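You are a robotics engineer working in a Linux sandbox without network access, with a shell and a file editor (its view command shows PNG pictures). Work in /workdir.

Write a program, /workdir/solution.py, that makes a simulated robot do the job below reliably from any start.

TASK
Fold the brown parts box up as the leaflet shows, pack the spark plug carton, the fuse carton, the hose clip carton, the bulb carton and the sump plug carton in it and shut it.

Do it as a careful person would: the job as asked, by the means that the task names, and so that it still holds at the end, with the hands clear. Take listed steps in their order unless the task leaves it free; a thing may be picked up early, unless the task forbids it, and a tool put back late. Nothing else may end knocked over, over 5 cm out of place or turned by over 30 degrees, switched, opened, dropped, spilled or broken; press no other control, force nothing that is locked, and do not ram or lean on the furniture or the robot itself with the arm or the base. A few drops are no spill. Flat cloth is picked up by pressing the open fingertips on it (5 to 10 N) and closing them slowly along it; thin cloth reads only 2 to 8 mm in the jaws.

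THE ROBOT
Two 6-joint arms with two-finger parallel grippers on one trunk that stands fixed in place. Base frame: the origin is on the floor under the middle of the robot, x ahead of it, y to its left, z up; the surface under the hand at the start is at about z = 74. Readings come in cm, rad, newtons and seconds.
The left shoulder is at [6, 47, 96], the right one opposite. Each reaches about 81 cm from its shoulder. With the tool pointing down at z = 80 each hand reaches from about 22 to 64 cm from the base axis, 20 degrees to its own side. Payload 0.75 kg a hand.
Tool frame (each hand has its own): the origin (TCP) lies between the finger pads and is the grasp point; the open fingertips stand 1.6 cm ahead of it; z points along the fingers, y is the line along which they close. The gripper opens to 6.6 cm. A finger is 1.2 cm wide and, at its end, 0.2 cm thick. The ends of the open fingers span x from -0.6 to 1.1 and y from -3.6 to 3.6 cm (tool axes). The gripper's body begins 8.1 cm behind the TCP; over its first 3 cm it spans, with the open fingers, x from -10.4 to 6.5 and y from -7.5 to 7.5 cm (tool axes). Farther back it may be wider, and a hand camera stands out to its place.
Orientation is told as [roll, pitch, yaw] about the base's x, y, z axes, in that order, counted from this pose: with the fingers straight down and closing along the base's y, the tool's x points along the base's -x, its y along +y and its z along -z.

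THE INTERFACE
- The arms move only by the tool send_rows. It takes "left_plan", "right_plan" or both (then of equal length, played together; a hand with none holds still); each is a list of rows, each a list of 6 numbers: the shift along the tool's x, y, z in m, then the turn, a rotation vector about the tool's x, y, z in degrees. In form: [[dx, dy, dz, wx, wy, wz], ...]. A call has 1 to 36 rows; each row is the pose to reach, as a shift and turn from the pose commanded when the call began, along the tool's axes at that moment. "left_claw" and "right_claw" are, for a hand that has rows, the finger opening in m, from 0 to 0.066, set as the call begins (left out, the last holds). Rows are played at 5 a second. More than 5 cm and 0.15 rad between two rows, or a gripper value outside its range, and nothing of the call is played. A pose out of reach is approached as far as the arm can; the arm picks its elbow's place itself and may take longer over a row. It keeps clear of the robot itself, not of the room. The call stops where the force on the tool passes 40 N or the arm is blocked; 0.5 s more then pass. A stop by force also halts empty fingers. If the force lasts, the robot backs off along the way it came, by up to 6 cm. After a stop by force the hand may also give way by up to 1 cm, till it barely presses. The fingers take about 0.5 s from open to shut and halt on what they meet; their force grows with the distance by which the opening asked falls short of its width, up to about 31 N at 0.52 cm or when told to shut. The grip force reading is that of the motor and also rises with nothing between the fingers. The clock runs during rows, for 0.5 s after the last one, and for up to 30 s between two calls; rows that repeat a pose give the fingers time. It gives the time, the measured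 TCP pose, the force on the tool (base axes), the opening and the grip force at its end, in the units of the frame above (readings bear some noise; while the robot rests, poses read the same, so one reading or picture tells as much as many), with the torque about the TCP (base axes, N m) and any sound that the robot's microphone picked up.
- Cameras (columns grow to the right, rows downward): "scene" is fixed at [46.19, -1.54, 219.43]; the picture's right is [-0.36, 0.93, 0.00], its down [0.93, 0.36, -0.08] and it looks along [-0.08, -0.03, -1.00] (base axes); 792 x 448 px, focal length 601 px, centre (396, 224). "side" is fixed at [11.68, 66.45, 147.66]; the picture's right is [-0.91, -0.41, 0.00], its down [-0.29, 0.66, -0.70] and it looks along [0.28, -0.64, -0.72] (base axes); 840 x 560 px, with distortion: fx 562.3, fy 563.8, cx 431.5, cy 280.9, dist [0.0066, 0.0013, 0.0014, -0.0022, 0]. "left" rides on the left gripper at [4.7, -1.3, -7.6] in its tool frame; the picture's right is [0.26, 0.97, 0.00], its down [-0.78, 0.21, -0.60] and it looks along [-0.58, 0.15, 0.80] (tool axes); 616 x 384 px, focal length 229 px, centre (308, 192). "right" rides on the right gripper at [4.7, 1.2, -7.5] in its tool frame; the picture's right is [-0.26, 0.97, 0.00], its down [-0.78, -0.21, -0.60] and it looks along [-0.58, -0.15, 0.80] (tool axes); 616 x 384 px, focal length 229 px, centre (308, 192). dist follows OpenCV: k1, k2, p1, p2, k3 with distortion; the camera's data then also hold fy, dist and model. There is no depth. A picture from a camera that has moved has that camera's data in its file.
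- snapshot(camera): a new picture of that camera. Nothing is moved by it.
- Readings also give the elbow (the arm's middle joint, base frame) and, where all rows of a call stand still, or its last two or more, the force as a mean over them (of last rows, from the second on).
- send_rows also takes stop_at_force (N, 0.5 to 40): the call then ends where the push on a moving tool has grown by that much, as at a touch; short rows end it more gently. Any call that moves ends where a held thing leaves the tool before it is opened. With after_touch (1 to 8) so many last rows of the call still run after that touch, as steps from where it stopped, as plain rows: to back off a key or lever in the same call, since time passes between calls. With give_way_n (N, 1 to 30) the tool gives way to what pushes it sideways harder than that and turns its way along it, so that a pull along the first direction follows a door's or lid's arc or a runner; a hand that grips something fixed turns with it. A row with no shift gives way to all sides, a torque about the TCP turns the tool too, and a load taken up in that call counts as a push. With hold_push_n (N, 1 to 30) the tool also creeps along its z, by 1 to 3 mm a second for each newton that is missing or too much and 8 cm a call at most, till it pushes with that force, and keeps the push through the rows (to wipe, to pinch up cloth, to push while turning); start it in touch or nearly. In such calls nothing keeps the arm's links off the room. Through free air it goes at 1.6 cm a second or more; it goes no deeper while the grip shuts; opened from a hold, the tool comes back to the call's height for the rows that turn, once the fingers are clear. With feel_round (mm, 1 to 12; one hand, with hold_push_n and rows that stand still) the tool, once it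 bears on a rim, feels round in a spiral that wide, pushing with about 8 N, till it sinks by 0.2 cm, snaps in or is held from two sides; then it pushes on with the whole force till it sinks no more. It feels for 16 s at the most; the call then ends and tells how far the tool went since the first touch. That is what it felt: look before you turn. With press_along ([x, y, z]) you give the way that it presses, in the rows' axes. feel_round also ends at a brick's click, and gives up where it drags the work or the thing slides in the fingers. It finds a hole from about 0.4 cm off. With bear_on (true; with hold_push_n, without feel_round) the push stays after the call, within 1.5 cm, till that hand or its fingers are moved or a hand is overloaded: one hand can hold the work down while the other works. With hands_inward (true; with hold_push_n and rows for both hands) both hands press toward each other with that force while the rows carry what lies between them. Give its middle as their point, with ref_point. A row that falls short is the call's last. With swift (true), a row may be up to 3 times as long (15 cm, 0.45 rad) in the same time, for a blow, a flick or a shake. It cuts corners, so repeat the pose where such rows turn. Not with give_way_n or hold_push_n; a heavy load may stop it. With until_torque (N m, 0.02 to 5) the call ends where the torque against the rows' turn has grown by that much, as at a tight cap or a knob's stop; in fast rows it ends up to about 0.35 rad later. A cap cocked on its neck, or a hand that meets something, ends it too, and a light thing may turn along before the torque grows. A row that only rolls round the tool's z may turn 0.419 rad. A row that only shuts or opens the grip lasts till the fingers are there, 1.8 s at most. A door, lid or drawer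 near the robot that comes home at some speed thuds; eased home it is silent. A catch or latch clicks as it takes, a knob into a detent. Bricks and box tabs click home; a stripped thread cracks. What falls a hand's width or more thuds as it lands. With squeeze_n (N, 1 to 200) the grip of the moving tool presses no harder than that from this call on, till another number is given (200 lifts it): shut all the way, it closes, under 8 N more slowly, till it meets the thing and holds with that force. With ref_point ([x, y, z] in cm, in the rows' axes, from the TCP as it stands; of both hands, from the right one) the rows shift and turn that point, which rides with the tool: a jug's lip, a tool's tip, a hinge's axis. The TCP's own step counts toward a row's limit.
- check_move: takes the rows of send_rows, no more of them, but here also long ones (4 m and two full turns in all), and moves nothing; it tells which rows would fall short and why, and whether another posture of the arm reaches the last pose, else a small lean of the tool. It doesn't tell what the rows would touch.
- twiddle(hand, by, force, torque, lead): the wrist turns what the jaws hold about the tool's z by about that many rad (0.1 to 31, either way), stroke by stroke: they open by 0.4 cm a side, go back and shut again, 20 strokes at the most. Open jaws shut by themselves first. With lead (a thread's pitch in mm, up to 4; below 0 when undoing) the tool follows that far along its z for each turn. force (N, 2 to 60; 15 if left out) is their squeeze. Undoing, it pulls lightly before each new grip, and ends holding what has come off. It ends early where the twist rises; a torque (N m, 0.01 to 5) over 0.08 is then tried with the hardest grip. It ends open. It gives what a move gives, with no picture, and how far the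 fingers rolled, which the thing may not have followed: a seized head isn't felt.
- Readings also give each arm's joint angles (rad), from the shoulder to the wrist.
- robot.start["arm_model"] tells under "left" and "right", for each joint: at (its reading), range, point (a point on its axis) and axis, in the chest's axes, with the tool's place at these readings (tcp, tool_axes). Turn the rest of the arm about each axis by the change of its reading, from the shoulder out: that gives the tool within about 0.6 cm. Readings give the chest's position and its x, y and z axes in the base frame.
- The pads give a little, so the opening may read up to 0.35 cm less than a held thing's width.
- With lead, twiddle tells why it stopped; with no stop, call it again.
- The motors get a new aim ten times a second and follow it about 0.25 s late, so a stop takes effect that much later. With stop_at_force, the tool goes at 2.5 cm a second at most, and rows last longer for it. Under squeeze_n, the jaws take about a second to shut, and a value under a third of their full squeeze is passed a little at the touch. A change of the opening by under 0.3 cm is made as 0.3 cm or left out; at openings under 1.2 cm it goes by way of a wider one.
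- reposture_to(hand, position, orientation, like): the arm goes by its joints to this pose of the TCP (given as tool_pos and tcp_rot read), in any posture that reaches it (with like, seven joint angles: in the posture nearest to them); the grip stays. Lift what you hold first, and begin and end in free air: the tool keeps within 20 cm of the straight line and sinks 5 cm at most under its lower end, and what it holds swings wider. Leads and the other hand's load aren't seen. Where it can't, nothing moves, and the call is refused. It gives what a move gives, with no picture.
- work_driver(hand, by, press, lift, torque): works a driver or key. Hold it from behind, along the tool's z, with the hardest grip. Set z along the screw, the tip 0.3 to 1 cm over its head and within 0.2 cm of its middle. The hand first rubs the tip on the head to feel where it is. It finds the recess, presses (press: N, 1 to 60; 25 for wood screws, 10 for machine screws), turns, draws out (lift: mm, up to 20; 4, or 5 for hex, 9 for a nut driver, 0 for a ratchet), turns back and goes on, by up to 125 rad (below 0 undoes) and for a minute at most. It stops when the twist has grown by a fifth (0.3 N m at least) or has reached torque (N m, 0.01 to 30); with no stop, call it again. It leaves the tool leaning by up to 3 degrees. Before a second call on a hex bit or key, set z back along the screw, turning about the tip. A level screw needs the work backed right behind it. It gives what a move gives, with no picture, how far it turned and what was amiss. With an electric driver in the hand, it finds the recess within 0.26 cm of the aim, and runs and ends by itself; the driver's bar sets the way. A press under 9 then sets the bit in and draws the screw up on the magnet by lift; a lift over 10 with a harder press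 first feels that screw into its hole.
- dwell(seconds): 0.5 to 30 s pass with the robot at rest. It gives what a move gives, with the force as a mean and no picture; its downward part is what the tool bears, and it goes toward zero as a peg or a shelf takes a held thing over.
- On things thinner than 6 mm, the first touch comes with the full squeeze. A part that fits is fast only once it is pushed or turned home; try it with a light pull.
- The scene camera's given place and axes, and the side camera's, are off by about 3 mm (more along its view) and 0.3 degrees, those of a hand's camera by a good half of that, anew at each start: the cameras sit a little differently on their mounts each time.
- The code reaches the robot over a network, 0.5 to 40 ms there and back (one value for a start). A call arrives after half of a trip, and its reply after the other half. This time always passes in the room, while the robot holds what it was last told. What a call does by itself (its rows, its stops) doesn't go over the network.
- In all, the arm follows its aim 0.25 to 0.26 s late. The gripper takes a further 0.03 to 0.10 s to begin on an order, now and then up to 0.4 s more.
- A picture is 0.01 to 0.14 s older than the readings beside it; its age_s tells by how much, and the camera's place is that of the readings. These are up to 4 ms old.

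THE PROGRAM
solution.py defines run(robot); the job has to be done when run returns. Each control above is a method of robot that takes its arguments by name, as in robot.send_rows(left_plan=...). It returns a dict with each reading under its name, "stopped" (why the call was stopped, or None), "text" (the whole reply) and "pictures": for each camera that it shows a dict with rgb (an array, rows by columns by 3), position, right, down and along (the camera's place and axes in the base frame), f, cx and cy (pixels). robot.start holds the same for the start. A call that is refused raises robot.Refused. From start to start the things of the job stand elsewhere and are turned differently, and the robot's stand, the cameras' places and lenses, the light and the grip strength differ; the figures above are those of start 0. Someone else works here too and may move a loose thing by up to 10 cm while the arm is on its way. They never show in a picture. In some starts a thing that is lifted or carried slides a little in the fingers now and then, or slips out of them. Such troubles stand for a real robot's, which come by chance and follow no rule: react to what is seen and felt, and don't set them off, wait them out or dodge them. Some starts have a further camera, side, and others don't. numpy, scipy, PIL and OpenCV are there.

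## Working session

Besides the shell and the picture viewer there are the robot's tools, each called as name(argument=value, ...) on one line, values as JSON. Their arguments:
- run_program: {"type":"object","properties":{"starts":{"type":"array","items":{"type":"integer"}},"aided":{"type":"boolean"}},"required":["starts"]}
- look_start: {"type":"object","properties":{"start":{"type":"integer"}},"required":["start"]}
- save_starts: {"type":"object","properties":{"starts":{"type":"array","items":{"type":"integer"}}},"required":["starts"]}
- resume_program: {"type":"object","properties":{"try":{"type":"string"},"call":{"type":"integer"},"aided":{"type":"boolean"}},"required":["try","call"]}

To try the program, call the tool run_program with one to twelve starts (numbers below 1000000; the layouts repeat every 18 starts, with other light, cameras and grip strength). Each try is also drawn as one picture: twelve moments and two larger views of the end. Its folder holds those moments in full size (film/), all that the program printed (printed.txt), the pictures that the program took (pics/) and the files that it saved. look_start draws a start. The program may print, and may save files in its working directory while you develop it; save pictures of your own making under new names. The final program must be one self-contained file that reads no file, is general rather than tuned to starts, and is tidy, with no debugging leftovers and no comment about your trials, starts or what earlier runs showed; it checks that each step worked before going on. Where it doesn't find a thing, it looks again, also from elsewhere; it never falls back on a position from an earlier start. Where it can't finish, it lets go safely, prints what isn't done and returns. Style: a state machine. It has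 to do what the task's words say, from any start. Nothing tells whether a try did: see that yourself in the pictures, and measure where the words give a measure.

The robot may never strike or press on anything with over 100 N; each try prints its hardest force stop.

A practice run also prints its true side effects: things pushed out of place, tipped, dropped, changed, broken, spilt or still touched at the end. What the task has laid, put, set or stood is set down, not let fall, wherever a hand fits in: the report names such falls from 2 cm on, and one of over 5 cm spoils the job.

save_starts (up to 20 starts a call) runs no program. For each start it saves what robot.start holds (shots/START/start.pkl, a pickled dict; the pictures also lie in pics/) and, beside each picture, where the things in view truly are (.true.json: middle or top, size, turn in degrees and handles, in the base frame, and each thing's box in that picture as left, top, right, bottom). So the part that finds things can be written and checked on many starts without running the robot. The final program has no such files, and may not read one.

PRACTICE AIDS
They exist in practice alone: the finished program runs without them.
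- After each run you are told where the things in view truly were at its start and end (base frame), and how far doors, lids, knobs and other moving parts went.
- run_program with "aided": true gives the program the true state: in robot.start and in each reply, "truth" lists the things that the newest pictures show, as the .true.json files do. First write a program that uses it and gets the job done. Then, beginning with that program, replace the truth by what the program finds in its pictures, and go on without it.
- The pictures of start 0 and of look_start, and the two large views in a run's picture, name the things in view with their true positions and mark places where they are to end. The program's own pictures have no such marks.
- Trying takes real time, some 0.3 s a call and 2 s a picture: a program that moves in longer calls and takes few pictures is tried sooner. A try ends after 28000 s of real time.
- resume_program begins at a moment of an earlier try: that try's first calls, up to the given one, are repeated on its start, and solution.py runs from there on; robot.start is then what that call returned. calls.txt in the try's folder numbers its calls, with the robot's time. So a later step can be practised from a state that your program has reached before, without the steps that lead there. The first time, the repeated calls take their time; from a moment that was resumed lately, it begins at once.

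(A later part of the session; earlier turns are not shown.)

run_program(starts=[55,56,57,58,59,60,61,62,63,64,65,66])

```text
start 55: the program ran to its end; ended at 1121 s after 700 calls; force stops 0; side effects: none; picture: runs/078_start55/film.png
truly, at the start (base frame, cm): brown parts box middle [36.6, 5.7, 74.1], turned 161.0 degrees; spark plug carton middle [25.6, 29.8, 75.1], turned -7.0 degrees; brown parts box inside top [36.6, 5.5, 74.3], turned 161.0 degrees; fuse carton middle [59.8, 26.0, 75.0], turned 2.0 degrees; hose clip carton middle [41.5, 34.2, 75.2], turned -71.0 degrees; bulb carton middle [38.1, -35.9, 75.1], turned 110.0 degrees; sump plug carton middle [46.0, -34.4, 75.1], turned -59.0 degrees; brown parts box right front ear middle [27.9, 19.4, 74.1], turned to -0.0 degrees (shut 90.0, open 0.0); brown parts box inner wall middle [41.9, 20.8, 74.1], turned to -0.0 degrees (shut 90.0, open 0.0); brown parts box wall top middle [41.0, 18.0, 74.1], turned to -0.0 degrees (shut 90.0, open 0.0); brown parts box front wall middle [40.0, 15.2, 74.1], turned to -0.0 degrees (shut 90.0, open 0.0); brown parts box right side middle [24.5, 9.9, 74.1], turned to 0.0 degrees (shut 90.0, open 0.0); brown parts box lid middle [30.1, -12.8, 74.1], turned to -0.0 degrees (shut 90.0, open 0.0); brown parts box back wall middle [33.3, -3.8, 74.1], turned to -0.0 degrees (shut 90.0, open 0.0); brown parts box right lid wing middle [19.0, -9.3, 74.1], turned to 0.0 degrees (shut 90.0, open 0.0); brown parts box right back ear middle [21.2, 0.5, 74.1], turned to 0.0 degrees (shut 90.0, open 0.0)
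truly, at the end (base frame, cm): brown parts box middle [35.9, 2.2, 74.1], turned -179.0 degrees; spark plug carton middle [39.8, 5.0, 75.4], turned -179.0 degrees; brown parts box inside top [35.9, 2.1, 74.3], turned -179.0 degrees; fuse carton middle [30.8, 4.5, 75.3], turned 1.0 degrees; hose clip carton middle [35.9, -0.6, 75.5], turned -88.0 degrees; bulb carton middle [40.3, -1.4, 75.4], turned 92.0 degrees; sump plug carton middle [30.9, -0.3, 75.4], turned 92.0 degrees; amber lens middle [37.8, 76.2, 75.9], turned -90.0 degrees; clear lens middle [37.8, 85.9, 75.9], turned -90.0 degrees; chrome bezel middle [48.8, 84.6, 76.0], turned -90.0 degrees; red lens middle [37.8, 95.6, 75.9], turned -90.0 degrees
truly, parts that move: brown parts box right front ear turns from 90 (shut) to 0 (open) degrees: -0 at the start, -60.1 to 150.6 on the way, 89.6 at the end; brown parts box inner wall turns from 90 (shut) to 0 (open) degrees: -0 at the start, -0.1 to 140.2 on the way, 88.5 at the end; brown parts box wall top turns from 90 (shut) to 0 (open) degrees: -0 at the start, -0.4 to 94.2 on the way, 90.7 at the end; brown parts box front wall turns from 90 (shut) to 0 (open) degrees: -0 at the start, -0 to 90.5 on the way, 89.5 at the end; brown parts box right side turns from 90 (shut) to 0 (open) degrees: 0 at the start, -0.1 to 155.4 on the way, 90.2 at the end; brown parts box lid turns from 90 (shut) to 0 (open) degrees: -0 at the start, -0.2 to 94.4 on the way, 93.2 at the end; brown parts box back wall turns from 90 (shut) to 0 (open) degrees: -0 at the start, -1.6 to 90.6 on the way, 89.5 at the end; brown parts box right lid wing turns from 90 (shut) to 0 (open) degrees: 0 at the start, 0 to 157.3 on the way, 93.1 at the end
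The box is folded, packed and shut.

start 56: the program ran to its end; ended at 1060 s after 644 calls; force stops 0; side effects: none; picture: runs/078_start56/film.png
truly, at the start (base frame, cm): brown parts box middle [41.0, 2.0, 74.1], turned 172.0 degrees; spark plug carton middle [27.0, 41.8, 75.1], turned 19.0 degrees; brown parts box inside top [40.9, 1.8, 74.3], turned 172.0 degrees; fuse carton middle [42.8, 44.6, 75.0], turned 35.0 degrees; hose clip carton middle [54.2, 31.7, 75.2], turned 151.0 degrees; bulb carton middle [44.2, -41.0, 75.1], turned -85.0 degrees; sump plug carton middle [33.6, -35.9, 75.1], turned 161.0 degrees; brown parts box back wall middle [39.5, -8.0, 74.1], turned to -0.0 degrees (shut 90.0, open 0.0); brown parts box right back ear middle [26.9, -6.1, 74.1], turned to 0.0 degrees (shut 90.0, open 0.0); brown parts box lid middle [38.2, -17.5, 74.1], turned to -0.0 degrees (shut 90.0, open 0.0); brown parts box right lid wing middle [26.5, -16.1, 74.1], turned to 0.0 degrees (shut 90.0, open 0.0); brown parts box right side middle [28.3, 3.8, 74.1], turned to 0.0 degrees (shut 90.0, open 0.0); brown parts box left back ear middle [52.2, -9.8, 74.1], turned to 0.0 degrees (shut 90.0, open 0.0); brown parts box inner wall middle [43.3, 17.8, 74.1], turned to -0.0 degrees (shut 90.0, open 0.0); brown parts box lid flap middle [36.8, -26.5, 74.1], turned to 0.0 degrees (shut 90.0, open 0.0); brown parts box left lid wing middle [49.7, -19.5, 74.1], turned to 0.0 degrees (shut 90.0, open 0.0)
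truly, at the end (base frame, cm): brown parts box middle [35.7, 2.2, 74.1], turned -178.0 degrees; spark plug carton middle [39.8, 5.2, 75.4], turned 2.0 degrees; brown parts box inside top [35.7, 2.1, 74.3], turned -178.0 degrees; fuse carton middle [31.3, 4.6, 75.3], turned 2.0 degrees; hose clip carton middle [36.0, -0.8, 75.5], turned 91.0 degrees; bulb carton middle [40.9, -0.4, 75.4], turned -88.0 degrees; sump plug carton middle [30.8, -0.6, 75.4], turned -88.0 degrees; amber lens middle [37.8, 76.2, 75.9], turned -90.0 degrees; clear lens middle [37.8, 85.9, 75.9], turned -90.0 degrees; chrome bezel middle [48.8, 84.6, 76.0], turned -90.0 degrees
truly, parts that move: brown parts box back wall turns from 90 (shut) to 0 (open) degrees: -0 at the start, -0.9 to 90.6 on the way, 90.5 at the end; brown parts box right back ear turns from 90 (shut) to 0 (open) degrees: 0 at the start, -57.4 to 164.9 on the way, 97.6 at the end; brown parts box lid turns from 90 (shut) to 0 (open) degrees: -0 at the start, -0.2 to 93.6 on the way, 93.4 at the end; brown parts box right lid wing turns from 90 (shut) to 0 (open) degrees: 0 at the start, 0 to 155.9 on the way, 92.3 at the end; brown parts box right side turns from 90 (shut) to 0 (open) degrees: 0 at the start, 0 to 154.5 on the way, 90.4 at the end; brown parts box left back ear turns from 90 (shut) to 0 (open) degrees: 0 at the start, -71.3 to 155.5 on the way, 92.6 at the end; brown parts box inner wall turns from 90 (shut) to 0 (open) degrees: -0 at the start, -0.9 to 140.5 on the way, 92.2 at the end; brown parts box lid flap turns from 90 (shut) to 0 (open) degrees: 0 at the start, 0 to 126.6 on the way, 86.4 at the end
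The box is folded, packed and shut.

start 57: the program ran to its end; ended at 1116 s after 687 calls; force stops 0; side effects: none; picture: runs/078_start57/film.png
truly, at the start (base frame, cm): brown parts box middle [38.7, 0.5, 74.1], turned 162.0 degrees; spark plug carton middle [49.2, 24.2, 75.1], turned -124.0 degrees; brown parts box inside top [38.7, 0.4, 74.3], turned 162.0 degrees; fuse carton middle [40.1, 28.9, 75.0], turned -97.0 degrees; hose clip carton middle [33.0, 26.3, 75.2], turned -98.0 degrees; bulb carton middle [30.3, -42.7, 75.1], turned -70.0 degrees; sump plug carton middle [49.6, -41.0, 75.1], turned -22.0 degrees; brown parts box back wall middle [35.6, -9.0, 74.1], turned to -0.0 degrees (shut 90.0, open 0.0); brown parts box left back ear middle [47.7, -13.0, 74.1], turned to 0.0 degrees (shut 90.0, open 0.0); brown parts box lid middle [32.6, -18.1, 74.1], turned to -0.0 degrees (shut 90.0, open 0.0); brown parts box left lid wing middle [43.6, -22.1, 74.1], turned to 0.0 degrees (shut 90.0, open 0.0); brown parts box right front ear middle [29.7, 14.1, 74.1], turned to -0.0 degrees (shut 90.0, open 0.0); brown parts box left side middle [50.9, -3.5, 74.1], turned to 0.0 degrees (shut 90.0, open 0.0); brown parts box lid flap middle [29.7, -26.7, 74.1], turned to 0.0 degrees (shut 90.0, open 0.0); brown parts box front wall middle [41.9, 10.1, 74.1], turned to -0.0 degrees (shut 90.0, open 0.0); brown parts box wall top middle [42.9, 12.9, 74.1], turned to -0.0 degrees (shut 90.0, open 0.0)
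truly, at the end (base frame, cm): brown parts box middle [36.0, 2.7, 74.1], turned -179.0 degrees; spark plug carton middle [40.1, 5.6, 75.4], turned 180.0 degrees; brown parts box inside top [36.0, 2.5, 74.3], turned -179.0 degrees; fuse carton middle [31.5, 5.2, 75.3], turned 1.0 degrees; hose clip carton middle [36.2, -0.3, 75.5], turned -91.0 degrees; bulb carton middle [41.2, 0.3, 75.4], turned 91.0 degrees; sump plug carton middle [31.0, 0.0, 75.4], turned 90.0 degrees; amber lens middle [37.8, 71.2, 75.9], turned -90.0 degrees; clear lens middle [37.8, 80.9, 75.9], turned -90.0 degrees; red lens middle [37.8, 90.6, 75.9], turned -90.0 degrees; chrome bezel middle [48.8, 79.6, 76.0], turned -90.0 degrees; bezel rest middle [48.8, 79.6, 74.8], turned -90.0 degrees
truly, parts that move: brown parts box back wall turns from 90 (shut) to 0 (open) degrees: -0 at the start, -1.5 to 90.7 on the way, 89.5 at the end; brown parts box left back ear turns from 90 (shut) to 0 (open) degrees: 0 at the start, -56.9 to 162.7 on the way, 96.2 at the end; brown parts box lid turns from 90 (shut) to 0 (open) degrees: -0 at the start, -0.2 to 93.9 on the way, 93.4 at the end; brown parts box left lid wing turns from 90 (shut) to 0 (open) degrees: 0 at the start, 0 to 161.9 on the way, 96 at the end; brown parts box right front ear turns from 90 (shut) to 0 (open) degrees: -0 at the start, -51.6 to 151.1 on the way, 89.6 at the end; brown parts box left side turns from 90 (shut) to 0 (open) degrees: 0 at the start, 0 to 154.5 on the way, 90.2 at the end; brown parts box lid flap turns from 90 (shut) to 0 (open) degrees: 0 at the start, -0.1 to 130.8 on the way, 86.4 at the end; brown parts box front wall turns from 90 (shut) to 0 (open) degrees: -0 at the start, -0 to 90.6 on the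 way, 89.5 at the end
The box is folded, packed and shut.

start 58: the program ran to its end; ended at 1090 s after 678 calls; force stops 0; side effects: none; picture: runs/078_start58/film.png
truly, at the start (base frame, cm): brown parts box middle [35.8, 2.8, 74.1], turned 173.0 degrees; spark plug carton middle [38.2, 27.9, 75.1], turned 137.0 degrees; brown parts box inside top [35.8, 2.7, 74.3], turned 173.0 degrees; fuse carton middle [26.9, 43.8, 75.0], turned -16.0 degrees; hose clip carton middle [61.6, 23.2, 75.2], turned -3.0 degrees; bulb carton middle [24.4, -45.3, 75.1], turned -106.0 degrees; sump plug carton middle [42.6, -40.3, 75.1], turned -117.0 degrees; brown parts box inner wall middle [37.9, 18.7, 74.1], turned to -0.0 degrees (shut 90.0, open 0.0); brown parts box wall top middle [37.5, 15.8, 74.1], turned to -0.0 degrees (shut 90.0, open 0.0); brown parts box front wall middle [37.1, 12.8, 74.1], turned to -0.0 degrees (shut 90.0, open 0.0); brown parts box back wall middle [34.5, -7.2, 74.1], turned to -0.0 degrees (shut 90.0, open 0.0); brown parts box lid middle [33.3, -16.6, 74.1], turned to 0.0 degrees (shut 90.0, open 0.0); brown parts box right front ear middle [24.4, 14.4, 74.1], turned to -0.0 degrees (shut 90.0, open 0.0); brown parts box left front ear middle [49.8, 11.1, 74.1], turned to -0.0 degrees (shut 90.0, open 0.0); brown parts box right back ear middle [21.8, -5.4, 74.1], turned to 0.0 degrees (shut 90.0, open 0.0); brown parts box right lid wing middle [21.6, -15.4, 74.1], turned to 0.0 degrees (shut 90.0, open 0.0)
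truly, at the end (base frame, cm): brown parts box middle [35.3, 1.9, 74.1], turned -179.0 degrees; spark plug carton middle [39.1, 4.8, 75.4], turned -179.0 degrees; brown parts box inside top [35.3, 1.8, 74.3], turned -179.0 degrees; fuse carton middle [30.4, 4.2, 75.3], turned 1.0 degrees; hose clip carton middle [35.7, -0.9, 75.5], turned -91.0 degrees; bulb carton middle [39.8, -1.1, 75.4], turned -89.0 degrees; sump plug carton middle [30.6, -1.0, 75.4], turned -89.0 degrees; amber lens middle [37.8, 76.2, 75.9], turned -90.0 degrees; clear lens middle [37.8, 85.9, 75.9], turned -90.0 degrees; chrome bezel middle [48.8, 84.6, 76.0], turned -90.0 degrees; red lens middle [37.8, 95.6, 75.9], turned -90.0 degrees
truly, parts that move: brown parts box inner wall turns from 90 (shut) to 0 (open) degrees: -0 at the start, -0.1 to 137.6 on the way, 88.2 at the end; brown parts box wall top turns from 90 (shut) to 0 (open) degrees: -0 at the start, -0.4 to 93.9 on the way, 91.1 at the end; brown parts box front wall turns from 90 (shut) to 0 (open) degrees: -0 at the start, -0 to 90.5 on the way, 89.5 at the end; brown parts box back wall turns from 90 (shut) to 0 (open) degrees: -0 at the start, -0.7 to 90.5 on the way, 89.9 at the end; brown parts box lid turns from 90 (shut) to 0 (open) degrees: 0 at the start, -0.2 to 93.9 on the way, 93 at the end; brown parts box right front ear turns from 90 (shut) to 0 (open) degrees: -0 at the start, -60.7 to 150.7 on the way, 89.6 at the end; brown parts box left front ear turns from 90 (shut) to 0 (open) degrees: -0 at the start, -34.3 to 150.8 on the way, 89.6 at the end; brown parts box right back ear turns from 90 (shut) to 0 (open) degrees: 0 at the start, -64.4 to 166.4 on the way, 98.5 at the end
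The box is folded, packed and shut.

start 59: the program ran to its end; ended at 1102 s after 671 calls; force stops 0; side effects: none; picture: runs/078_start59/film.png
truly, at the start (base frame, cm): brown parts box middle [39.3, 6.6, 74.1], turned -175.0 degrees; spark plug carton middle [40.0, 37.6, 75.1], turned 147.0 degrees; brown parts box inside top [39.3, 6.5, 74.3], turned -175.0 degrees; fuse carton middle [55.1, 26.3, 75.0], turned 48.0 degrees; hose clip carton middle [64.6, 38.0, 75.2], turned 20.0 degrees; bulb carton middle [40.2, -46.6, 75.1], turned 89.0 degrees; sump plug carton middle [41.6, -30.3, 75.1], turned 137.0 degrees; amber lens middle [37.8, 81.2, 75.9], turned -90.0 degrees; brown parts box back wall middle [40.2, -3.4, 74.1], turned to -0.0 degrees (shut 90.0, open 0.0); brown parts box right back ear middle [27.5, -4.5, 74.1], turned to 0.0 degrees (shut 90.0, open 0.0); brown parts box lid middle [41.1, -12.9, 74.1], turned to -0.0 degrees (shut 90.0, open 0.0); brown parts box right lid wing middle [29.5, -14.3, 74.1], turned to 0.0 degrees (shut 90.0, open 0.0); clear lens middle [37.8, 90.9, 75.9], turned -90.0 degrees; brown parts box right side middle [26.5, 5.4, 74.1], turned to 0.0 degrees (shut 90.0, open 0.0); brown parts box lid flap middle [42.0, -22.0, 74.1], turned to 0.0 degrees (shut 90.0, open 0.0); brown parts box left back ear middle [53.0, -2.1, 74.1], turned to 0.0 degrees (shut 90.0, open 0.0)
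truly, at the end (base frame, cm): brown parts box middle [35.8, 2.1, 74.1], turned -178.0 degrees; spark plug carton middle [39.8, 4.9, 75.4], turned -179.0 degrees; brown parts box inside top [35.8, 1.9, 74.3], turned -178.0 degrees; fuse carton middle [31.4, 4.3, 75.3], turned 1.0 degrees; hose clip carton middle [36.0, -1.2, 75.5], turned -89.0 degrees; bulb carton middle [41.0, -0.4, 75.4], turned -88.0 degrees; sump plug carton middle [30.8, -1.0, 75.4], turned -88.0 degrees; amber lens middle [37.8, 81.2, 75.9], turned -90.0 degrees; clear lens middle [37.8, 90.9, 75.9], turned -90.0 degrees
truly, parts that move: brown parts box back wall turns from 90 (shut) to 0 (open) degrees: -0 at the start, -0.2 to 90.7 on the way, 90.5 at the end; brown parts box right back ear turns from 90 (shut) to 0 (open) degrees: 0 at the start, -56.8 to 164.4 on the way, 97.3 at the end; brown parts box lid turns from 90 (shut) to 0 (open) degrees: -0 at the start, -0.2 to 93.2 on the way, 92 at the end; brown parts box right lid wing turns from 90 (shut) to 0 (open) degrees: 0 at the start, 0 to 158.1 on the way, 94 at the end; brown parts box right side turns from 90 (shut) to 0 (open) degrees: 0 at the start, 0 to 154.3 on the way, 90.5 at the end; brown parts box lid flap turns from 90 (shut) to 0 (open) degrees: 0 at the start, 0 to 131.2 on the way, 87.7 at the end; brown parts box left back ear turns from 90 (shut) to 0 (open) degrees: 0 at the start, -58.6 to 160.7 on the way, 95.7 at the end; brown parts box left lid wing turns from 90 (shut) to 0 (open) degrees: 0 at the start, 0 to 162 on the way, 96.1 at the end
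The box is folded, packed and shut.

start 60: the program ran to its end; ended at 165 s after 96 calls; force stops 0; side effects: none; picture: runs/078_start60/film.png
truly, at the start (base frame, cm): brown parts box middle [39.1, -0.9, 74.1], turned 173.0 degrees; spark plug carton middle [25.5, 30.7, 75.1], turned 137.0 degrees; brown parts box inside top [39.1, -1.1, 74.3], turned 173.0 degrees; fuse carton middle [38.6, 34.5, 75.0], turned -114.0 degrees; hose clip carton middle [53.6, 25.1, 75.2], turned -91.0 degrees; bulb carton middle [57.8, -42.9, 75.1], turned 179.0 degrees; sump plug carton middle [23.9, -59.7, 75.1], turned 19.0 degrees; brown parts box back wall middle [37.8, -10.9, 74.1], turned to -0.0 degrees (shut 90.0, open 0.0); brown parts box right back ear middle [25.1, -9.2, 74.1], turned to 0.0 degrees (shut 90.0, open 0.0); brown parts box lid middle [36.6, -20.4, 74.1], turned to -0.0 degrees (shut 90.0, open 0.0); brown parts box front wall middle [40.4, 9.1, 74.1], turned to -0.0 degrees (shut 90.0, open 0.0); brown parts box right front ear middle [27.7, 10.6, 74.1], turned to -0.0 degrees (shut 90.0, open 0.0); brown parts box right lid wing middle [25.0, -19.2, 74.1], turned to 0.0 degrees (shut 90.0, open 0.0); brown parts box wall top middle [40.7, 12.0, 74.1], turned to -0.0 degrees (shut 90.0, open 0.0); brown parts box inner wall middle [41.1, 15.0, 74.1], turned to -0.0 degrees (shut 90.0, open 0.0); brown parts box right side middle [26.4, 0.7, 74.1], turned to 0.0 degrees (shut 90.0, open 0.0)
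truly, at the end (base frame, cm): brown parts box middle [39.1, -0.9, 74.1], turned 173.0 degrees; spark plug carton middle [25.5, 30.7, 75.1], turned 137.0 degrees; brown parts box inside top [39.1, -1.1, 74.3], turned 173.0 degrees; fuse carton middle [38.6, 34.5, 75.0], turned -114.0 degrees; hose clip carton middle [53.6, 25.1, 75.2], turned -91.0 degrees; bulb carton middle [57.8, -42.9, 75.1], turned 179.0 degrees; sump plug carton middle [23.9, -59.7, 75.1], turned 19.0 degrees; amber lens middle [37.8, 66.2, 75.9], turned -90.0 degrees; clear lens middle [37.8, 75.9, 75.9], turned -90.0 degrees; red lens middle [37.8, 85.6, 75.9], turned -90.0 degrees; chrome bezel middle [48.8, 74.6, 76.0], turned -90.0 degrees; bezel rest middle [48.8, 74.6, 74.8], turned -90.0 degrees
truly, parts that move: brown parts box back wall turns from 90 (shut) to 0 (open) degrees: -0 at the start, -0 to -0 on the way, -0 at the end; brown parts box right back ear turns from 90 (shut) to 0 (open) degrees: 0 at the start, 0 to 0 on the way, 0 at the end; brown parts box lid turns from 90 (shut) to 0 (open) degrees: -0 at the start, -0 to -0 on the way, -0 at the end; brown parts box front wall turns from 90 (shut) to 0 (open) degrees: -0 at the start, -0 to -0 on the way, -0 at the end; brown parts box right front ear turns from 90 (shut) to 0 (open) degrees: -0 at the start, -0 to -0 on the way, -0 at the end; brown parts box right lid wing turns from 90 (shut) to 0 (open) degrees: 0 at the start, 0 to 0 on the way, 0 at the end; brown parts box wall top turns from 90 (shut) to 0 (open) degrees: -0 at the start, -0 to -0 on the way, -0 at the end; brown parts box inner wall turns from 90 (shut) to 0 (open) degrees: -0 at the start, -0 to -0 on the way, -0 at the end
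Could not find the blank and calibrate the arms: the left camera does not find the blank
Could not find the blank and calibrate the arms: the left camera does not find the blank
Could not find the blank and calibrate the arms: the left camera does not find the blank
Could not find the blank and calibrate the arms: the left camera does not find the blank
Not done: find the blank and calibrate the arms; fold the sides up; turn the front ears in; roll the front wall over the ears; turn the back ears in; fold the lid's wings and flap; raise the back wall; pack the cartons; shut the lid

start 61: the program ran to its end; ended at 1076 s after 665 calls; force stops 0; side effects: none; picture: runs/078_start61/film.png
truly, at the start (base frame, cm): brown parts box middle [44.1, -9.6, 74.1], turned 27.0 degrees; spark plug carton middle [49.1, 45.0, 75.1], turned 159.0 degrees; brown parts box inside top [44.0, -9.5, 74.3], turned 27.0 degrees; fuse carton middle [33.7, 30.1, 75.0], turned -106.0 degrees; hose clip carton middle [59.2, 26.5, 75.2], turned -25.0 degrees; bulb carton middle [26.6, -30.2, 75.1], turned -145.0 degrees; sump plug carton middle [45.2, -35.9, 75.1], turned 61.0 degrees; brown parts box left side middle [32.7, -15.5, 74.1], turned to 0.0 degrees (shut 90.0, open 0.0); brown parts box lid flap middle [31.0, 16.0, 74.1], turned to 0.0 degrees (shut 90.0, open 0.0); brown parts box lid middle [35.2, 7.9, 74.1], turned to 0.0 degrees (shut 90.0, open 0.0); brown parts box left back ear middle [28.1, -6.5, 74.1], turned to 0.0 degrees (shut 90.0, open 0.0); brown parts box left front ear middle [37.2, -24.4, 74.1], turned to -0.0 degrees (shut 90.0, open 0.0); brown parts box left lid wing middle [24.6, 2.8, 74.1], turned to 0.0 degrees (shut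 90.0, open 0.0); brown parts box right lid wing middle [45.4, 13.5, 74.1], turned to 0.0 degrees (shut 90.0, open 0.0); brown parts box back wall middle [39.5, -0.7, 74.1], turned to -0.0 degrees (shut 90.0, open 0.0); brown parts box front wall middle [48.6, -18.6, 74.1], turned to -0.0 degrees (shut 90.0, open 0.0)
truly, at the end (base frame, cm): brown parts box middle [35.4, -1.6, 74.1], turned -1.0 degrees; spark plug carton middle [39.2, -3.5, 75.4], turned -1.0 degrees; brown parts box inside top [35.4, -1.4, 74.3], turned -1.0 degrees; fuse carton middle [30.5, -4.1, 75.3], turned 0.0 degrees; hose clip carton middle [35.5, 1.6, 75.5], turned -91.0 degrees; bulb carton middle [40.0, 0.7, 75.4], turned -90.0 degrees; sump plug carton middle [30.3, 1.0, 75.4], turned 90.0 degrees; amber lens middle [37.8, 81.2, 75.9], turned -90.0 degrees; clear lens middle [37.8, 90.9, 75.9], turned -90.0 degrees
truly, parts that move: brown parts box left side turns from 90 (shut) to 0 (open) degrees: 0 at the start, 0 to 154.4 on the way, 90.3 at the end; brown parts box lid flap turns from 90 (shut) to 0 (open) degrees: 0 at the start, 0 to 129.3 on the way, 87 at the end; brown parts box lid turns from 90 (shut) to 0 (open) degrees: 0 at the start, -0.2 to 92.8 on the way, 92.8 at the end; brown parts box left back ear turns from 90 (shut) to 0 (open) degrees: 0 at the start, -57 to 169.7 on the way, 100.6 at the end; brown parts box left front ear turns from 90 (shut) to 0 (open) degrees: -0 at the start, -57 to 151 on the way, 89.6 at the end; brown parts box left lid wing turns from 90 (shut) to 0 (open) degrees: 0 at the start, 0 to 155.6 on the way, 92.3 at the end; brown parts box right lid wing turns from 90 (shut) to 0 (open) degrees: 0 at the start, 0 to 162.4 on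 the way, 96.3 at the end; brown parts box back wall turns from 90 (shut) to 0 (open) degrees: -0 at the start, -1.8 to 90.7 on the way, 90.5 at the end
The box is folded, packed and shut.

start 62: the program ran to its end; ended at 1038 s after 635 calls; force stops 0; side effects: none; picture: runs/078_start62/film.png
truly, at the start (base frame, cm): brown parts box middle [38.9, 14.3, 74.1], turned 171.0 degrees; spark plug carton middle [32.0, 49.0, 75.1], turned 36.0 degrees; brown parts box inside top [38.9, 14.2, 74.3], turned 171.0 degrees; fuse carton middle [56.1, 45.9, 75.0], turned 164.0 degrees; hose clip carton middle [43.1, 39.2, 75.2], turned -160.0 degrees; bulb carton middle [38.5, -49.3, 75.1], turned 134.0 degrees; sump plug carton middle [50.5, -32.3, 75.1], turned -40.0 degrees; brown parts box right lid wing middle [24.1, -3.5, 74.1], turned to 0.0 degrees (shut 90.0, open 0.0); brown parts box lid middle [35.7, -5.1, 74.1], turned to 0.0 degrees (shut 90.0, open 0.0); brown parts box right back ear middle [24.6, 6.5, 74.1], turned to 0.0 degrees (shut 90.0, open 0.0); brown parts box inner wall middle [41.5, 30.1, 74.1], turned to -0.0 degrees (shut 90.0, open 0.0); brown parts box back wall middle [37.3, 4.4, 74.1], turned to -0.0 degrees (shut 90.0, open 0.0); brown parts box wall top middle [41.0, 27.2, 74.1], turned to -0.0 degrees (shut 90.0, open 0.0); brown parts box lid flap middle [34.2, -14.0, 74.1], turned to 0.0 degrees (shut 90.0, open 0.0); brown parts box front wall middle [40.5, 24.3, 74.1], turned to -0.0 degrees (shut 90.0, open 0.0); brown parts box right side middle [26.2, 16.4, 74.1], turned to 0.0 degrees (shut 90.0, open 0.0)
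truly, at the end (base frame, cm): brown parts box middle [35.6, 2.1, 74.1], turned -179.0 degrees; spark plug carton middle [39.6, 5.0, 75.4], turned 1.0 degrees; brown parts box inside top [35.6, 1.9, 74.3], turned -179.0 degrees; fuse carton middle [30.9, 4.3, 75.3], turned -178.0 degrees; hose clip carton middle [35.7, -1.3, 75.5], turned 91.0 degrees; bulb carton middle [40.5, -0.8, 75.4], turned -89.0 degrees; sump plug carton middle [30.4, -0.7, 75.4], turned 91.0 degrees; amber lens middle [32.8, 81.2, 75.9], turned -90.0 degrees; clear lens middle [32.8, 90.9, 75.9], turned -90.0 degrees; chrome bezel middle [43.8, 89.6, 76.0], turned -90.0 degrees
truly, parts that move: brown parts box right lid wing turns from 90 (shut) to 0 (open) degrees: 0 at the start, 0 to 148.6 on the way, 88.2 at the end; brown parts box lid turns from 90 (shut) to 0 (open) degrees: 0 at the start, -0.2 to 94.1 on the way, 93.6 at the end; brown parts box right back ear turns from 90 (shut) to 0 (open) degrees: 0 at the start, -60.1 to 167.2 on the way, 99 at the end; brown parts box inner wall turns from 90 (shut) to 0 (open) degrees: -0 at the start, -0.2 to 139.9 on the way, 87.9 at the end; brown parts box back wall turns from 90 (shut) to 0 (open) degrees: -0 at the start, -1.5 to 90.6 on the way, 89.1 at the end; brown parts box wall top turns from 90 (shut) to 0 (open) degrees: -0 at the start, -0.5 to 94.3 on the way, 91.3 at the end; brown parts box lid flap turns from 90 (shut) to 0 (open) degrees: 0 at the start, 0 to 126.7 on the way, 86.2 at the end; brown parts box front wall turns from 90 (shut) to 0 (open) degrees: -0 at the start, -0 to 90.6 on the way, 89.5 at the end
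The box is folded, packed and shut.

start 63: the program ran to its end; ended at 1066 s after 651 calls; force stops 0; side effects: none; picture: runs/078_start63/film.png
truly, at the start (base frame, cm): brown parts box middle [43.3, 3.7, 74.1], turned 171.0 degrees; spark plug carton middle [26.3, 44.3, 75.1], turned 0.0 degrees; brown parts box inside top [43.3, 3.6, 74.3], turned 171.0 degrees; fuse carton middle [36.9, 43.5, 75.0], turned 117.0 degrees; hose clip carton middle [42.2, 33.8, 75.2], turned 141.0 degrees; bulb carton middle [50.1, -31.8, 75.1], turned 116.0 degrees; sump plug carton middle [65.7, -33.5, 75.1], turned 178.0 degrees; brown parts box inner wall middle [45.7, 19.6, 74.1], turned to -0.0 degrees (shut 90.0, open 0.0); brown parts box right front ear middle [32.1, 15.5, 74.1], turned to -0.0 degrees (shut 90.0, open 0.0); brown parts box wall top middle [45.3, 16.6, 74.1], turned to -0.0 degrees (shut 90.0, open 0.0); brown parts box right back ear middle [29.2, -4.3, 74.1], turned to 0.0 degrees (shut 90.0, open 0.0); brown parts box right lid wing middle [28.8, -14.3, 74.1], turned to 0.0 degrees (shut 90.0, open 0.0); brown parts box front wall middle [44.8, 13.7, 74.1], turned to -0.0 degrees (shut 90.0, open 0.0); brown parts box lid middle [40.4, -15.7, 74.1], turned to -0.0 degrees (shut 90.0, open 0.0); brown parts box back wall middle [41.8, -6.2, 74.1], turned to -0.0 degrees (shut 90.0, open 0.0); brown parts box right side middle [30.6, 5.6, 74.1], turned to 0.0 degrees (shut 90.0, open 0.0)
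truly, at the end (base frame, cm): brown parts box middle [35.9, 2.5, 74.1], turned -178.0 degrees; spark plug carton middle [40.0, 5.4, 75.4], turned 1.0 degrees; fuse carton middle [30.9, 4.7, 75.3], turned -178.0 degrees; hose clip carton middle [36.2, -0.5, 75.5], turned 94.0 degrees; bulb carton middle [40.6, -0.9, 75.4], turned -88.0 degrees; sump plug carton middle [30.9, -0.6, 75.4], turned -88.0 degrees; amber lens middle [37.8, 76.2, 75.9], turned -90.0 degrees; clear lens middle [37.8, 85.9, 75.9], turned -90.0 degrees; red lens middle [37.8, 95.6, 75.9], turned -90.0 degrees; chrome bezel middle [48.8, 84.6, 76.0], turned -90.0 degrees
truly, parts that move: brown parts box inner wall turns from 90 (shut) to 0 (open) degrees: -0 at the start, -0.1 to 140.2 on the way, 88.2 at the end; brown parts box right front ear turns from 90 (shut) to 0 (open) degrees: -0 at the start, -57.7 to 151.1 on the way, 89.6 at the end; brown parts box wall top turns from 90 (shut) to 0 (open) degrees: -0 at the start, -0.4 to 94.9 on the way, 91 at the end; brown parts box right back ear turns from 90 (shut) to 0 (open) degrees: 0 at the start, -57.7 to 166.9 on the way, 98.8 at the end; brown parts box right lid wing turns from 90 (shut) to 0 (open) degrees: 0 at the start, 0 to 157.4 on the way, 93.2 at the end; brown parts box front wall turns from 90 (shut) to 0 (open) degrees: -0 at the start, -0 to 90.6 on the way, 89.5 at the end; brown parts box lid turns from 90 (shut) to 0 (open) degrees: -0 at the start, -0.2 to 93.6 on the way, 93.6 at the end; brown parts box back wall turns from 90 (shut) to 0 (open) degrees: -0 at the start, -1.1 to 90.6 on the way, 89.6 at the end
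The box is folded, packed and shut.

start 64: the program ran to its end; ended at 1086 s after 658 calls; force stops 0; side effects: none; picture: runs/078_start64/film.png
truly, at the start (base frame, cm): brown parts box middle [42.6, 4.8, 74.1], turned -174.0 degrees; spark plug carton middle [31.6, 30.9, 75.1], turned 39.0 degrees; brown parts box inside top [42.6, 4.7, 74.3], turned -174.0 degrees; fuse carton middle [64.3, 34.3, 75.0], turned 89.0 degrees; hose clip carton middle [35.3, 41.6, 75.2], turned 37.0 degrees; bulb carton middle [25.8, -39.1, 75.1], turned -57.0 degrees; sump plug carton middle [53.7, -40.7, 75.1], turned 44.0 degrees; brown parts box inner wall middle [40.9, 20.8, 74.1], turned to -0.0 degrees (shut 90.0, open 0.0); brown parts box wall top middle [41.2, 17.8, 74.1], turned to -0.0 degrees (shut 90.0, open 0.0); brown parts box front wall middle [41.5, 14.9, 74.1], turned to -0.0 degrees (shut 90.0, open 0.0); brown parts box right front ear middle [28.8, 13.4, 74.1], turned to -0.0 degrees (shut 90.0, open 0.0); brown parts box left front ear middle [54.3, 16.1, 74.1], turned to -0.0 degrees (shut 90.0, open 0.0); brown parts box right back ear middle [30.9, -6.5, 74.1], turned to 0.0 degrees (shut 90.0, open 0.0); brown parts box right lid wing middle [33.1, -16.2, 74.1], turned to 0.0 degrees (shut 90.0, open 0.0); brown parts box right side middle [29.9, 3.5, 74.1], turned to 0.0 degrees (shut 90.0, open 0.0); brown parts box left side middle [55.4, 6.2, 74.1], turned to 0.0 degrees (shut 90.0, open 0.0)
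truly, at the end (base frame, cm): brown parts box middle [35.9, 2.5, 74.1], turned -179.0 degrees; spark plug carton middle [40.0, 5.4, 75.4], turned 2.0 degrees; brown parts box inside top [35.9, 2.4, 74.3], turned -179.0 degrees; fuse carton middle [31.3, 5.1, 75.3], turned 1.0 degrees; hose clip carton middle [35.9, -0.4, 75.5], turned -89.0 degrees; bulb carton middle [40.9, -0.1, 75.4], turned -89.0 degrees; sump plug carton middle [30.7, -0.1, 75.4], turned 92.0 degrees; amber lens middle [37.8, 76.2, 75.9], turned -90.0 degrees; clear lens middle [37.8, 85.9, 75.9], turned -90.0 degrees; chrome bezel middle [48.8, 84.6, 76.0], turned -90.0 degrees; red lens middle [37.8, 95.6, 75.9], turned -90.0 degrees; bezel rest middle [48.8, 84.6, 74.8], turned -90.0 degrees
truly, parts that move: brown parts box inner wall turns from 90 (shut) to 0 (open) degrees: -0 at the start, -0.3 to 140.1 on the way, 88.3 at the end; brown parts box wall top turns from 90 (shut) to 0 (open) degrees: -0 at the start, -0.6 to 93.9 on the way, 91 at the end; brown parts box front wall turns from 90 (shut) to 0 (open) degrees: -0 at the start, -0.1 to 90.6 on the way, 89.5 at the end; brown parts box right front ear turns from 90 (shut) to 0 (open) degrees: -0 at the start, -59.4 to 151.3 on the way, 89.6 at the end; brown parts box left front ear turns from 90 (shut) to 0 (open) degrees: -0 at the start, -70.8 to 149.4 on the way, 89.6 at the end; brown parts box right back ear turns from 90 (shut) to 0 (open) degrees: 0 at the start, -63.5 to 168.2 on the way, 99.6 at the end; brown parts box right lid wing turns from 90 (shut) to 0 (open) degrees: 0 at the start, 0 to 159.3 on the way, 94.4 at the end; brown parts box right side turns from 90 (shut) to 0 (open) degrees: 0 at the start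, 0 to 156.3 on the way, 90.2 at the end
The box is folded, packed and shut.

start 65: the program ran to its end; ended at 1156 s after 724 calls; force stops 0; side effects: none; picture: runs/078_start65/film.png
truly, at the start (base frame, cm): brown parts box middle [45.1, 1.1, 74.1], turned 159.0 degrees; spark plug carton middle [42.7, 37.9, 75.1], turned -79.0 degrees; brown parts box inside top [45.1, 0.9, 74.3], turned 159.0 degrees; fuse carton middle [59.9, 24.8, 75.0], turned -13.0 degrees; hose clip carton middle [41.3, 27.8, 75.2], turned 66.0 degrees; bulb carton middle [30.1, -39.8, 75.1], turned -54.0 degrees; sump plug carton middle [51.5, -33.4, 75.1], turned -175.0 degrees; brown parts box lid middle [38.2, -17.3, 74.1], turned to 0.0 degrees (shut 90.0, open 0.0); brown parts box right front ear middle [36.7, 15.0, 74.1], turned to -0.0 degrees (shut 90.0, open 0.0); brown parts box right side middle [33.2, 5.6, 74.1], turned to 0.0 degrees (shut 90.0, open 0.0); brown parts box lid flap middle [35.0, -25.8, 74.1], turned to 0.0 degrees (shut 90.0, open 0.0); brown parts box back wall middle [41.6, -8.3, 74.1], turned to -0.0 degrees (shut 90.0, open 0.0); brown parts box right lid wing middle [27.1, -13.4, 74.1], turned to 0.0 degrees (shut 90.0, open 0.0); brown parts box left lid wing middle [49.0, -21.7, 74.1], turned to 0.0 degrees (shut 90.0, open 0.0); brown parts box front wall middle [48.7, 10.5, 74.1], turned to -0.0 degrees (shut 90.0, open 0.0); brown parts box right back ear middle [29.6, -3.8, 74.1], turned to 0.0 degrees (shut 90.0, open 0.0)
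truly, at the end (base frame, cm): brown parts box middle [36.3, 1.8, 74.1], turned -179.0 degrees; spark plug carton middle [40.5, 4.6, 75.4], turned 1.0 degrees; brown parts box inside top [36.3, 1.6, 74.3], turned -179.0 degrees; fuse carton middle [31.4, 4.0, 75.3], turned 1.0 degrees; hose clip carton middle [36.5, -1.1, 75.5], turned -89.0 degrees; bulb carton middle [41.3, -0.5, 75.4], turned 91.0 degrees; sump plug carton middle [31.5, -1.2, 75.4], turned -89.0 degrees; amber lens middle [32.8, 71.2, 75.9], turned -90.0 degrees; clear lens middle [32.8, 80.9, 75.9], turned -90.0 degrees; chrome bezel middle [43.8, 79.6, 76.0], turned -90.0 degrees; bezel rest middle [43.8, 79.6, 74.8], turned -90.0 degrees
truly, parts that move: brown parts box lid turns from 90 (shut) to 0 (open) degrees: 0 at the start, -0.2 to 94.9 on the way, 94.3 at the end; brown parts box right front ear turns from 90 (shut) to 0 (open) degrees: -0 at the start, -57.5 to 151.1 on the way, 89.6 at the end; brown parts box right side turns from 90 (shut) to 0 (open) degrees: 0 at the start, -0.1 to 155.6 on the way, 90.1 at the end; brown parts box lid flap turns from 90 (shut) to 0 (open) degrees: 0 at the start, 0 to 127.3 on the way, 85.4 at the end; brown parts box back wall turns from 90 (shut) to 0 (open) degrees: -0 at the start, -3.6 to 90.7 on the way, 87.8 at the end; brown parts box right lid wing turns from 90 (shut) to 0 (open) degrees: 0 at the start, 0 to 157.8 on the way, 93.6 at the end; brown parts box left lid wing turns from 90 (shut) to 0 (open) degrees: 0 at the start, 0 to 165 on the way, 97.9 at the end; brown parts box front wall turns from 90 (shut) to 0 (open) degrees: -0 at the start, -0 to 90.5 on the way, 89.5 at the end
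The box is folded, packed and shut.

start 66: the program ran to its end; ended at 1148 s after 710 calls; force stops 0; side effects: none; picture: runs/078_start66/film.png
truly, at the start (base frame, cm): brown parts box middle [39.5, 0.4, 74.1], turned -160.0 degrees; spark plug carton middle [38.8, 42.1, 75.1], turned 33.0 degrees; brown parts box inside top [39.5, 0.2, 74.3], turned -160.0 degrees; fuse carton middle [44.3, 29.7, 75.0], turned -91.0 degrees; hose clip carton middle [59.1, 25.3, 75.2], turned -107.0 degrees; bulb carton middle [37.6, -34.4, 75.1], turned 115.0 degrees; sump plug carton middle [37.9, -42.5, 75.1], turned -158.0 degrees; brown parts box right back ear middle [30.9, -13.5, 74.1], turned to 0.0 degrees (shut 90.0, open 0.0); brown parts box inner wall middle [33.9, 15.4, 74.1], turned to -0.0 degrees (shut 90.0, open 0.0); brown parts box right lid wing middle [35.4, -22.4, 74.1], turned to 0.0 degrees (shut 90.0, open 0.0); brown parts box right side middle [27.4, -4.1, 74.1], turned to 0.0 degrees (shut 90.0, open 0.0); brown parts box back wall middle [43.0, -9.1, 74.1], turned to -0.0 degrees (shut 90.0, open 0.0); brown parts box wall top middle [34.9, 12.6, 74.1], turned to -0.0 degrees (shut 90.0, open 0.0); brown parts box front wall middle [35.9, 9.8, 74.1], turned to -0.0 degrees (shut 90.0, open 0.0); brown parts box lid middle [46.3, -18.0, 74.1], turned to 0.0 degrees (shut 90.0, open 0.0); brown parts box left front ear middle [48.0, 14.2, 74.1], turned to -0.0 degrees (shut 90.0, open 0.0)
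truly, at the end (base frame, cm): brown parts box middle [35.1, 1.7, 74.1], turned -178.0 degrees; spark plug carton middle [39.3, 4.3, 75.4], turned 2.0 degrees; brown parts box inside top [35.2, 1.5, 74.3], turned -178.0 degrees; fuse carton middle [30.4, 4.1, 75.3], turned 3.0 degrees; hose clip carton middle [35.2, -1.5, 75.5], turned -89.0 degrees; bulb carton middle [39.9, -1.0, 75.4], turned -88.0 degrees; sump plug carton middle [30.0, -0.9, 75.4], turned -88.0 degrees; amber lens middle [37.8, 76.2, 75.9], turned -90.0 degrees; clear lens middle [37.8, 85.9, 75.9], turned -90.0 degrees; chrome bezel middle [48.8, 84.6, 76.0], turned -90.0 degrees; red lens middle [37.8, 95.6, 75.9], turned -90.0 degrees
truly, parts that move: brown parts box right back ear turns from 90 (shut) to 0 (open) degrees: 0 at the start, -63.3 to 170.2 on the way, 100.9 at the end; brown parts box inner wall turns from 90 (shut) to 0 (open) degrees: -0 at the start, -0.1 to 137.3 on the way, 88.3 at the end; brown parts box right lid wing turns from 90 (shut) to 0 (open) degrees: 0 at the start, 0 to 156 on the way, 92.6 at the end; brown parts box right side turns from 90 (shut) to 0 (open) degrees: 0 at the start, 0 to 156.2 on the way, 89.9 at the end; brown parts box back wall turns from 90 (shut) to 0 (open) degrees: -0 at the start, -3.3 to 90.6 on the way, 89.7 at the end; brown parts box wall top turns from 90 (shut) to 0 (open) degrees: -0 at the start, -0.4 to 94.8 on the way, 91 at the end; brown parts box front wall turns from 90 (shut) to 0 (open) degrees: -0 at the start, -0 to 90.5 on the way, 89.5 at the end; brown parts box lid turns from 90 (shut) to 0 (open) degrees: 0 at the start, -0.2 to 93.3 on the way, 93.3 at the end
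The box is folded, packed and shut.
```

```bash
cd /workdir; ls runs/078_start60/ runs/078_start60/pics | head -60; cat runs/078_start60/printed.txt; cat runs/078_start60/calls.txt | head -60
```

```text
runs/078_start60/:
calls.txt
film
film.png
pics
printed.txt
solution.py

runs/078_start60/pics:
000_left.json
000_left.png
000_right.json
000_right.png
000_scene.json
000_scene.png
000_side.json
000_side.png
004_scene.json
004_scene.png
005_scene.json
005_scene.png
008_left.json
008_left.png
010_left.json
010_left.png
013_left.json
013_left.png
015_left.json
015_left.png
018_left.json
018_left.png
020_left.json
020_left.png
033_scene.json
033_scene.png
034_scene.json
034_scene.png
037_left.json
037_left.png
039_left.json
039_left.png
042_left.json
042_left.png
044_left.json
044_left.png
047_left.json
047_left.png
049_left.json
049_left.png
062_scene.json
062_scene.png
063_scene.json
063_scene.png
066_left.json
066_left.png
068_left.json
068_left.png
071_left.json
071_left.png
073_left.json
Could not find the blank and calibrate the arms: the left camera does not find the blank
Could not find the blank and calibrate the arms: the left camera does not find the blank
Could not find the blank and calibrate the arms: the left camera does not find the blank
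Could not find the blank and calibrate the arms: the left camera does not find the blank
Not done: find the blank and calibrate the arms; fold the sides up; turn the front ears in; roll the front wall over the ears; turn the back ears in; fold the lid's wings and flap; raise the back wall; pack the cartons; shut the lid
1 2.9 s reposture_to
2 5.6 s reposture_to
3 5.6 s snapshot
4 5.7 s snapshot
5 12.3 s send_rows
6 12.3 s snapshot
7 15.8 s send_rows
8 15.8 s snapshot
9 22.0 s send_rows
10 22.0 s snapshot
11 24.6 s send_rows
12 24.7 s snapshot
13 28.1 s send_rows
14 28.1 s snapshot
15 31.3 s send_rows
16 31.3 s snapshot
17 33.0 s send_rows
18 38.3 s send_rows
19 39.4 s send_rows
20 40.5 s send_rows
21 41.7 s send_rows
22 42.8 s send_rows
23 43.5 s send_rows
24 44.2 s send_rows
25 45.0 s reposture_to
26 45.7 s reposture_to
27 45.7 s snapshot
28 45.8 s snapshot
29 52.4 s send_rows
30 52.4 s snapshot
31 55.9 s send_rows
32 55.9 s snapshot
33 62.1 s send_rows
34 62.1 s snapshot
35 64.8 s send_rows
36 64.8 s snapshot
37 68.2 s send_rows
38 68.2 s snapshot
39 71.4 s send_rows
40 71.4 s snapshot
41 73.0 s send_rows
42 78.4 s send_rows
43 79.5 s send_rows
44 80.6 s send_rows
45 81.7 s send_rows
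46 82.9 s send_rows
47 83.6 s send_rows
48 84.3 s send_rows
49 85.0 s reposture_to
50 85.8 s reposture_to
51 85.8 s snapshot
52 85.9 s snapshot
53 92.5 s send_rows
54 92.5 s snapshot
55 96.0 s send_rows
56 96.0 s snapshot
57 102.2 s send_rows
58 102.2 s snapshot
59 104.9 s send_rows
60 104.9 s snapshot
```

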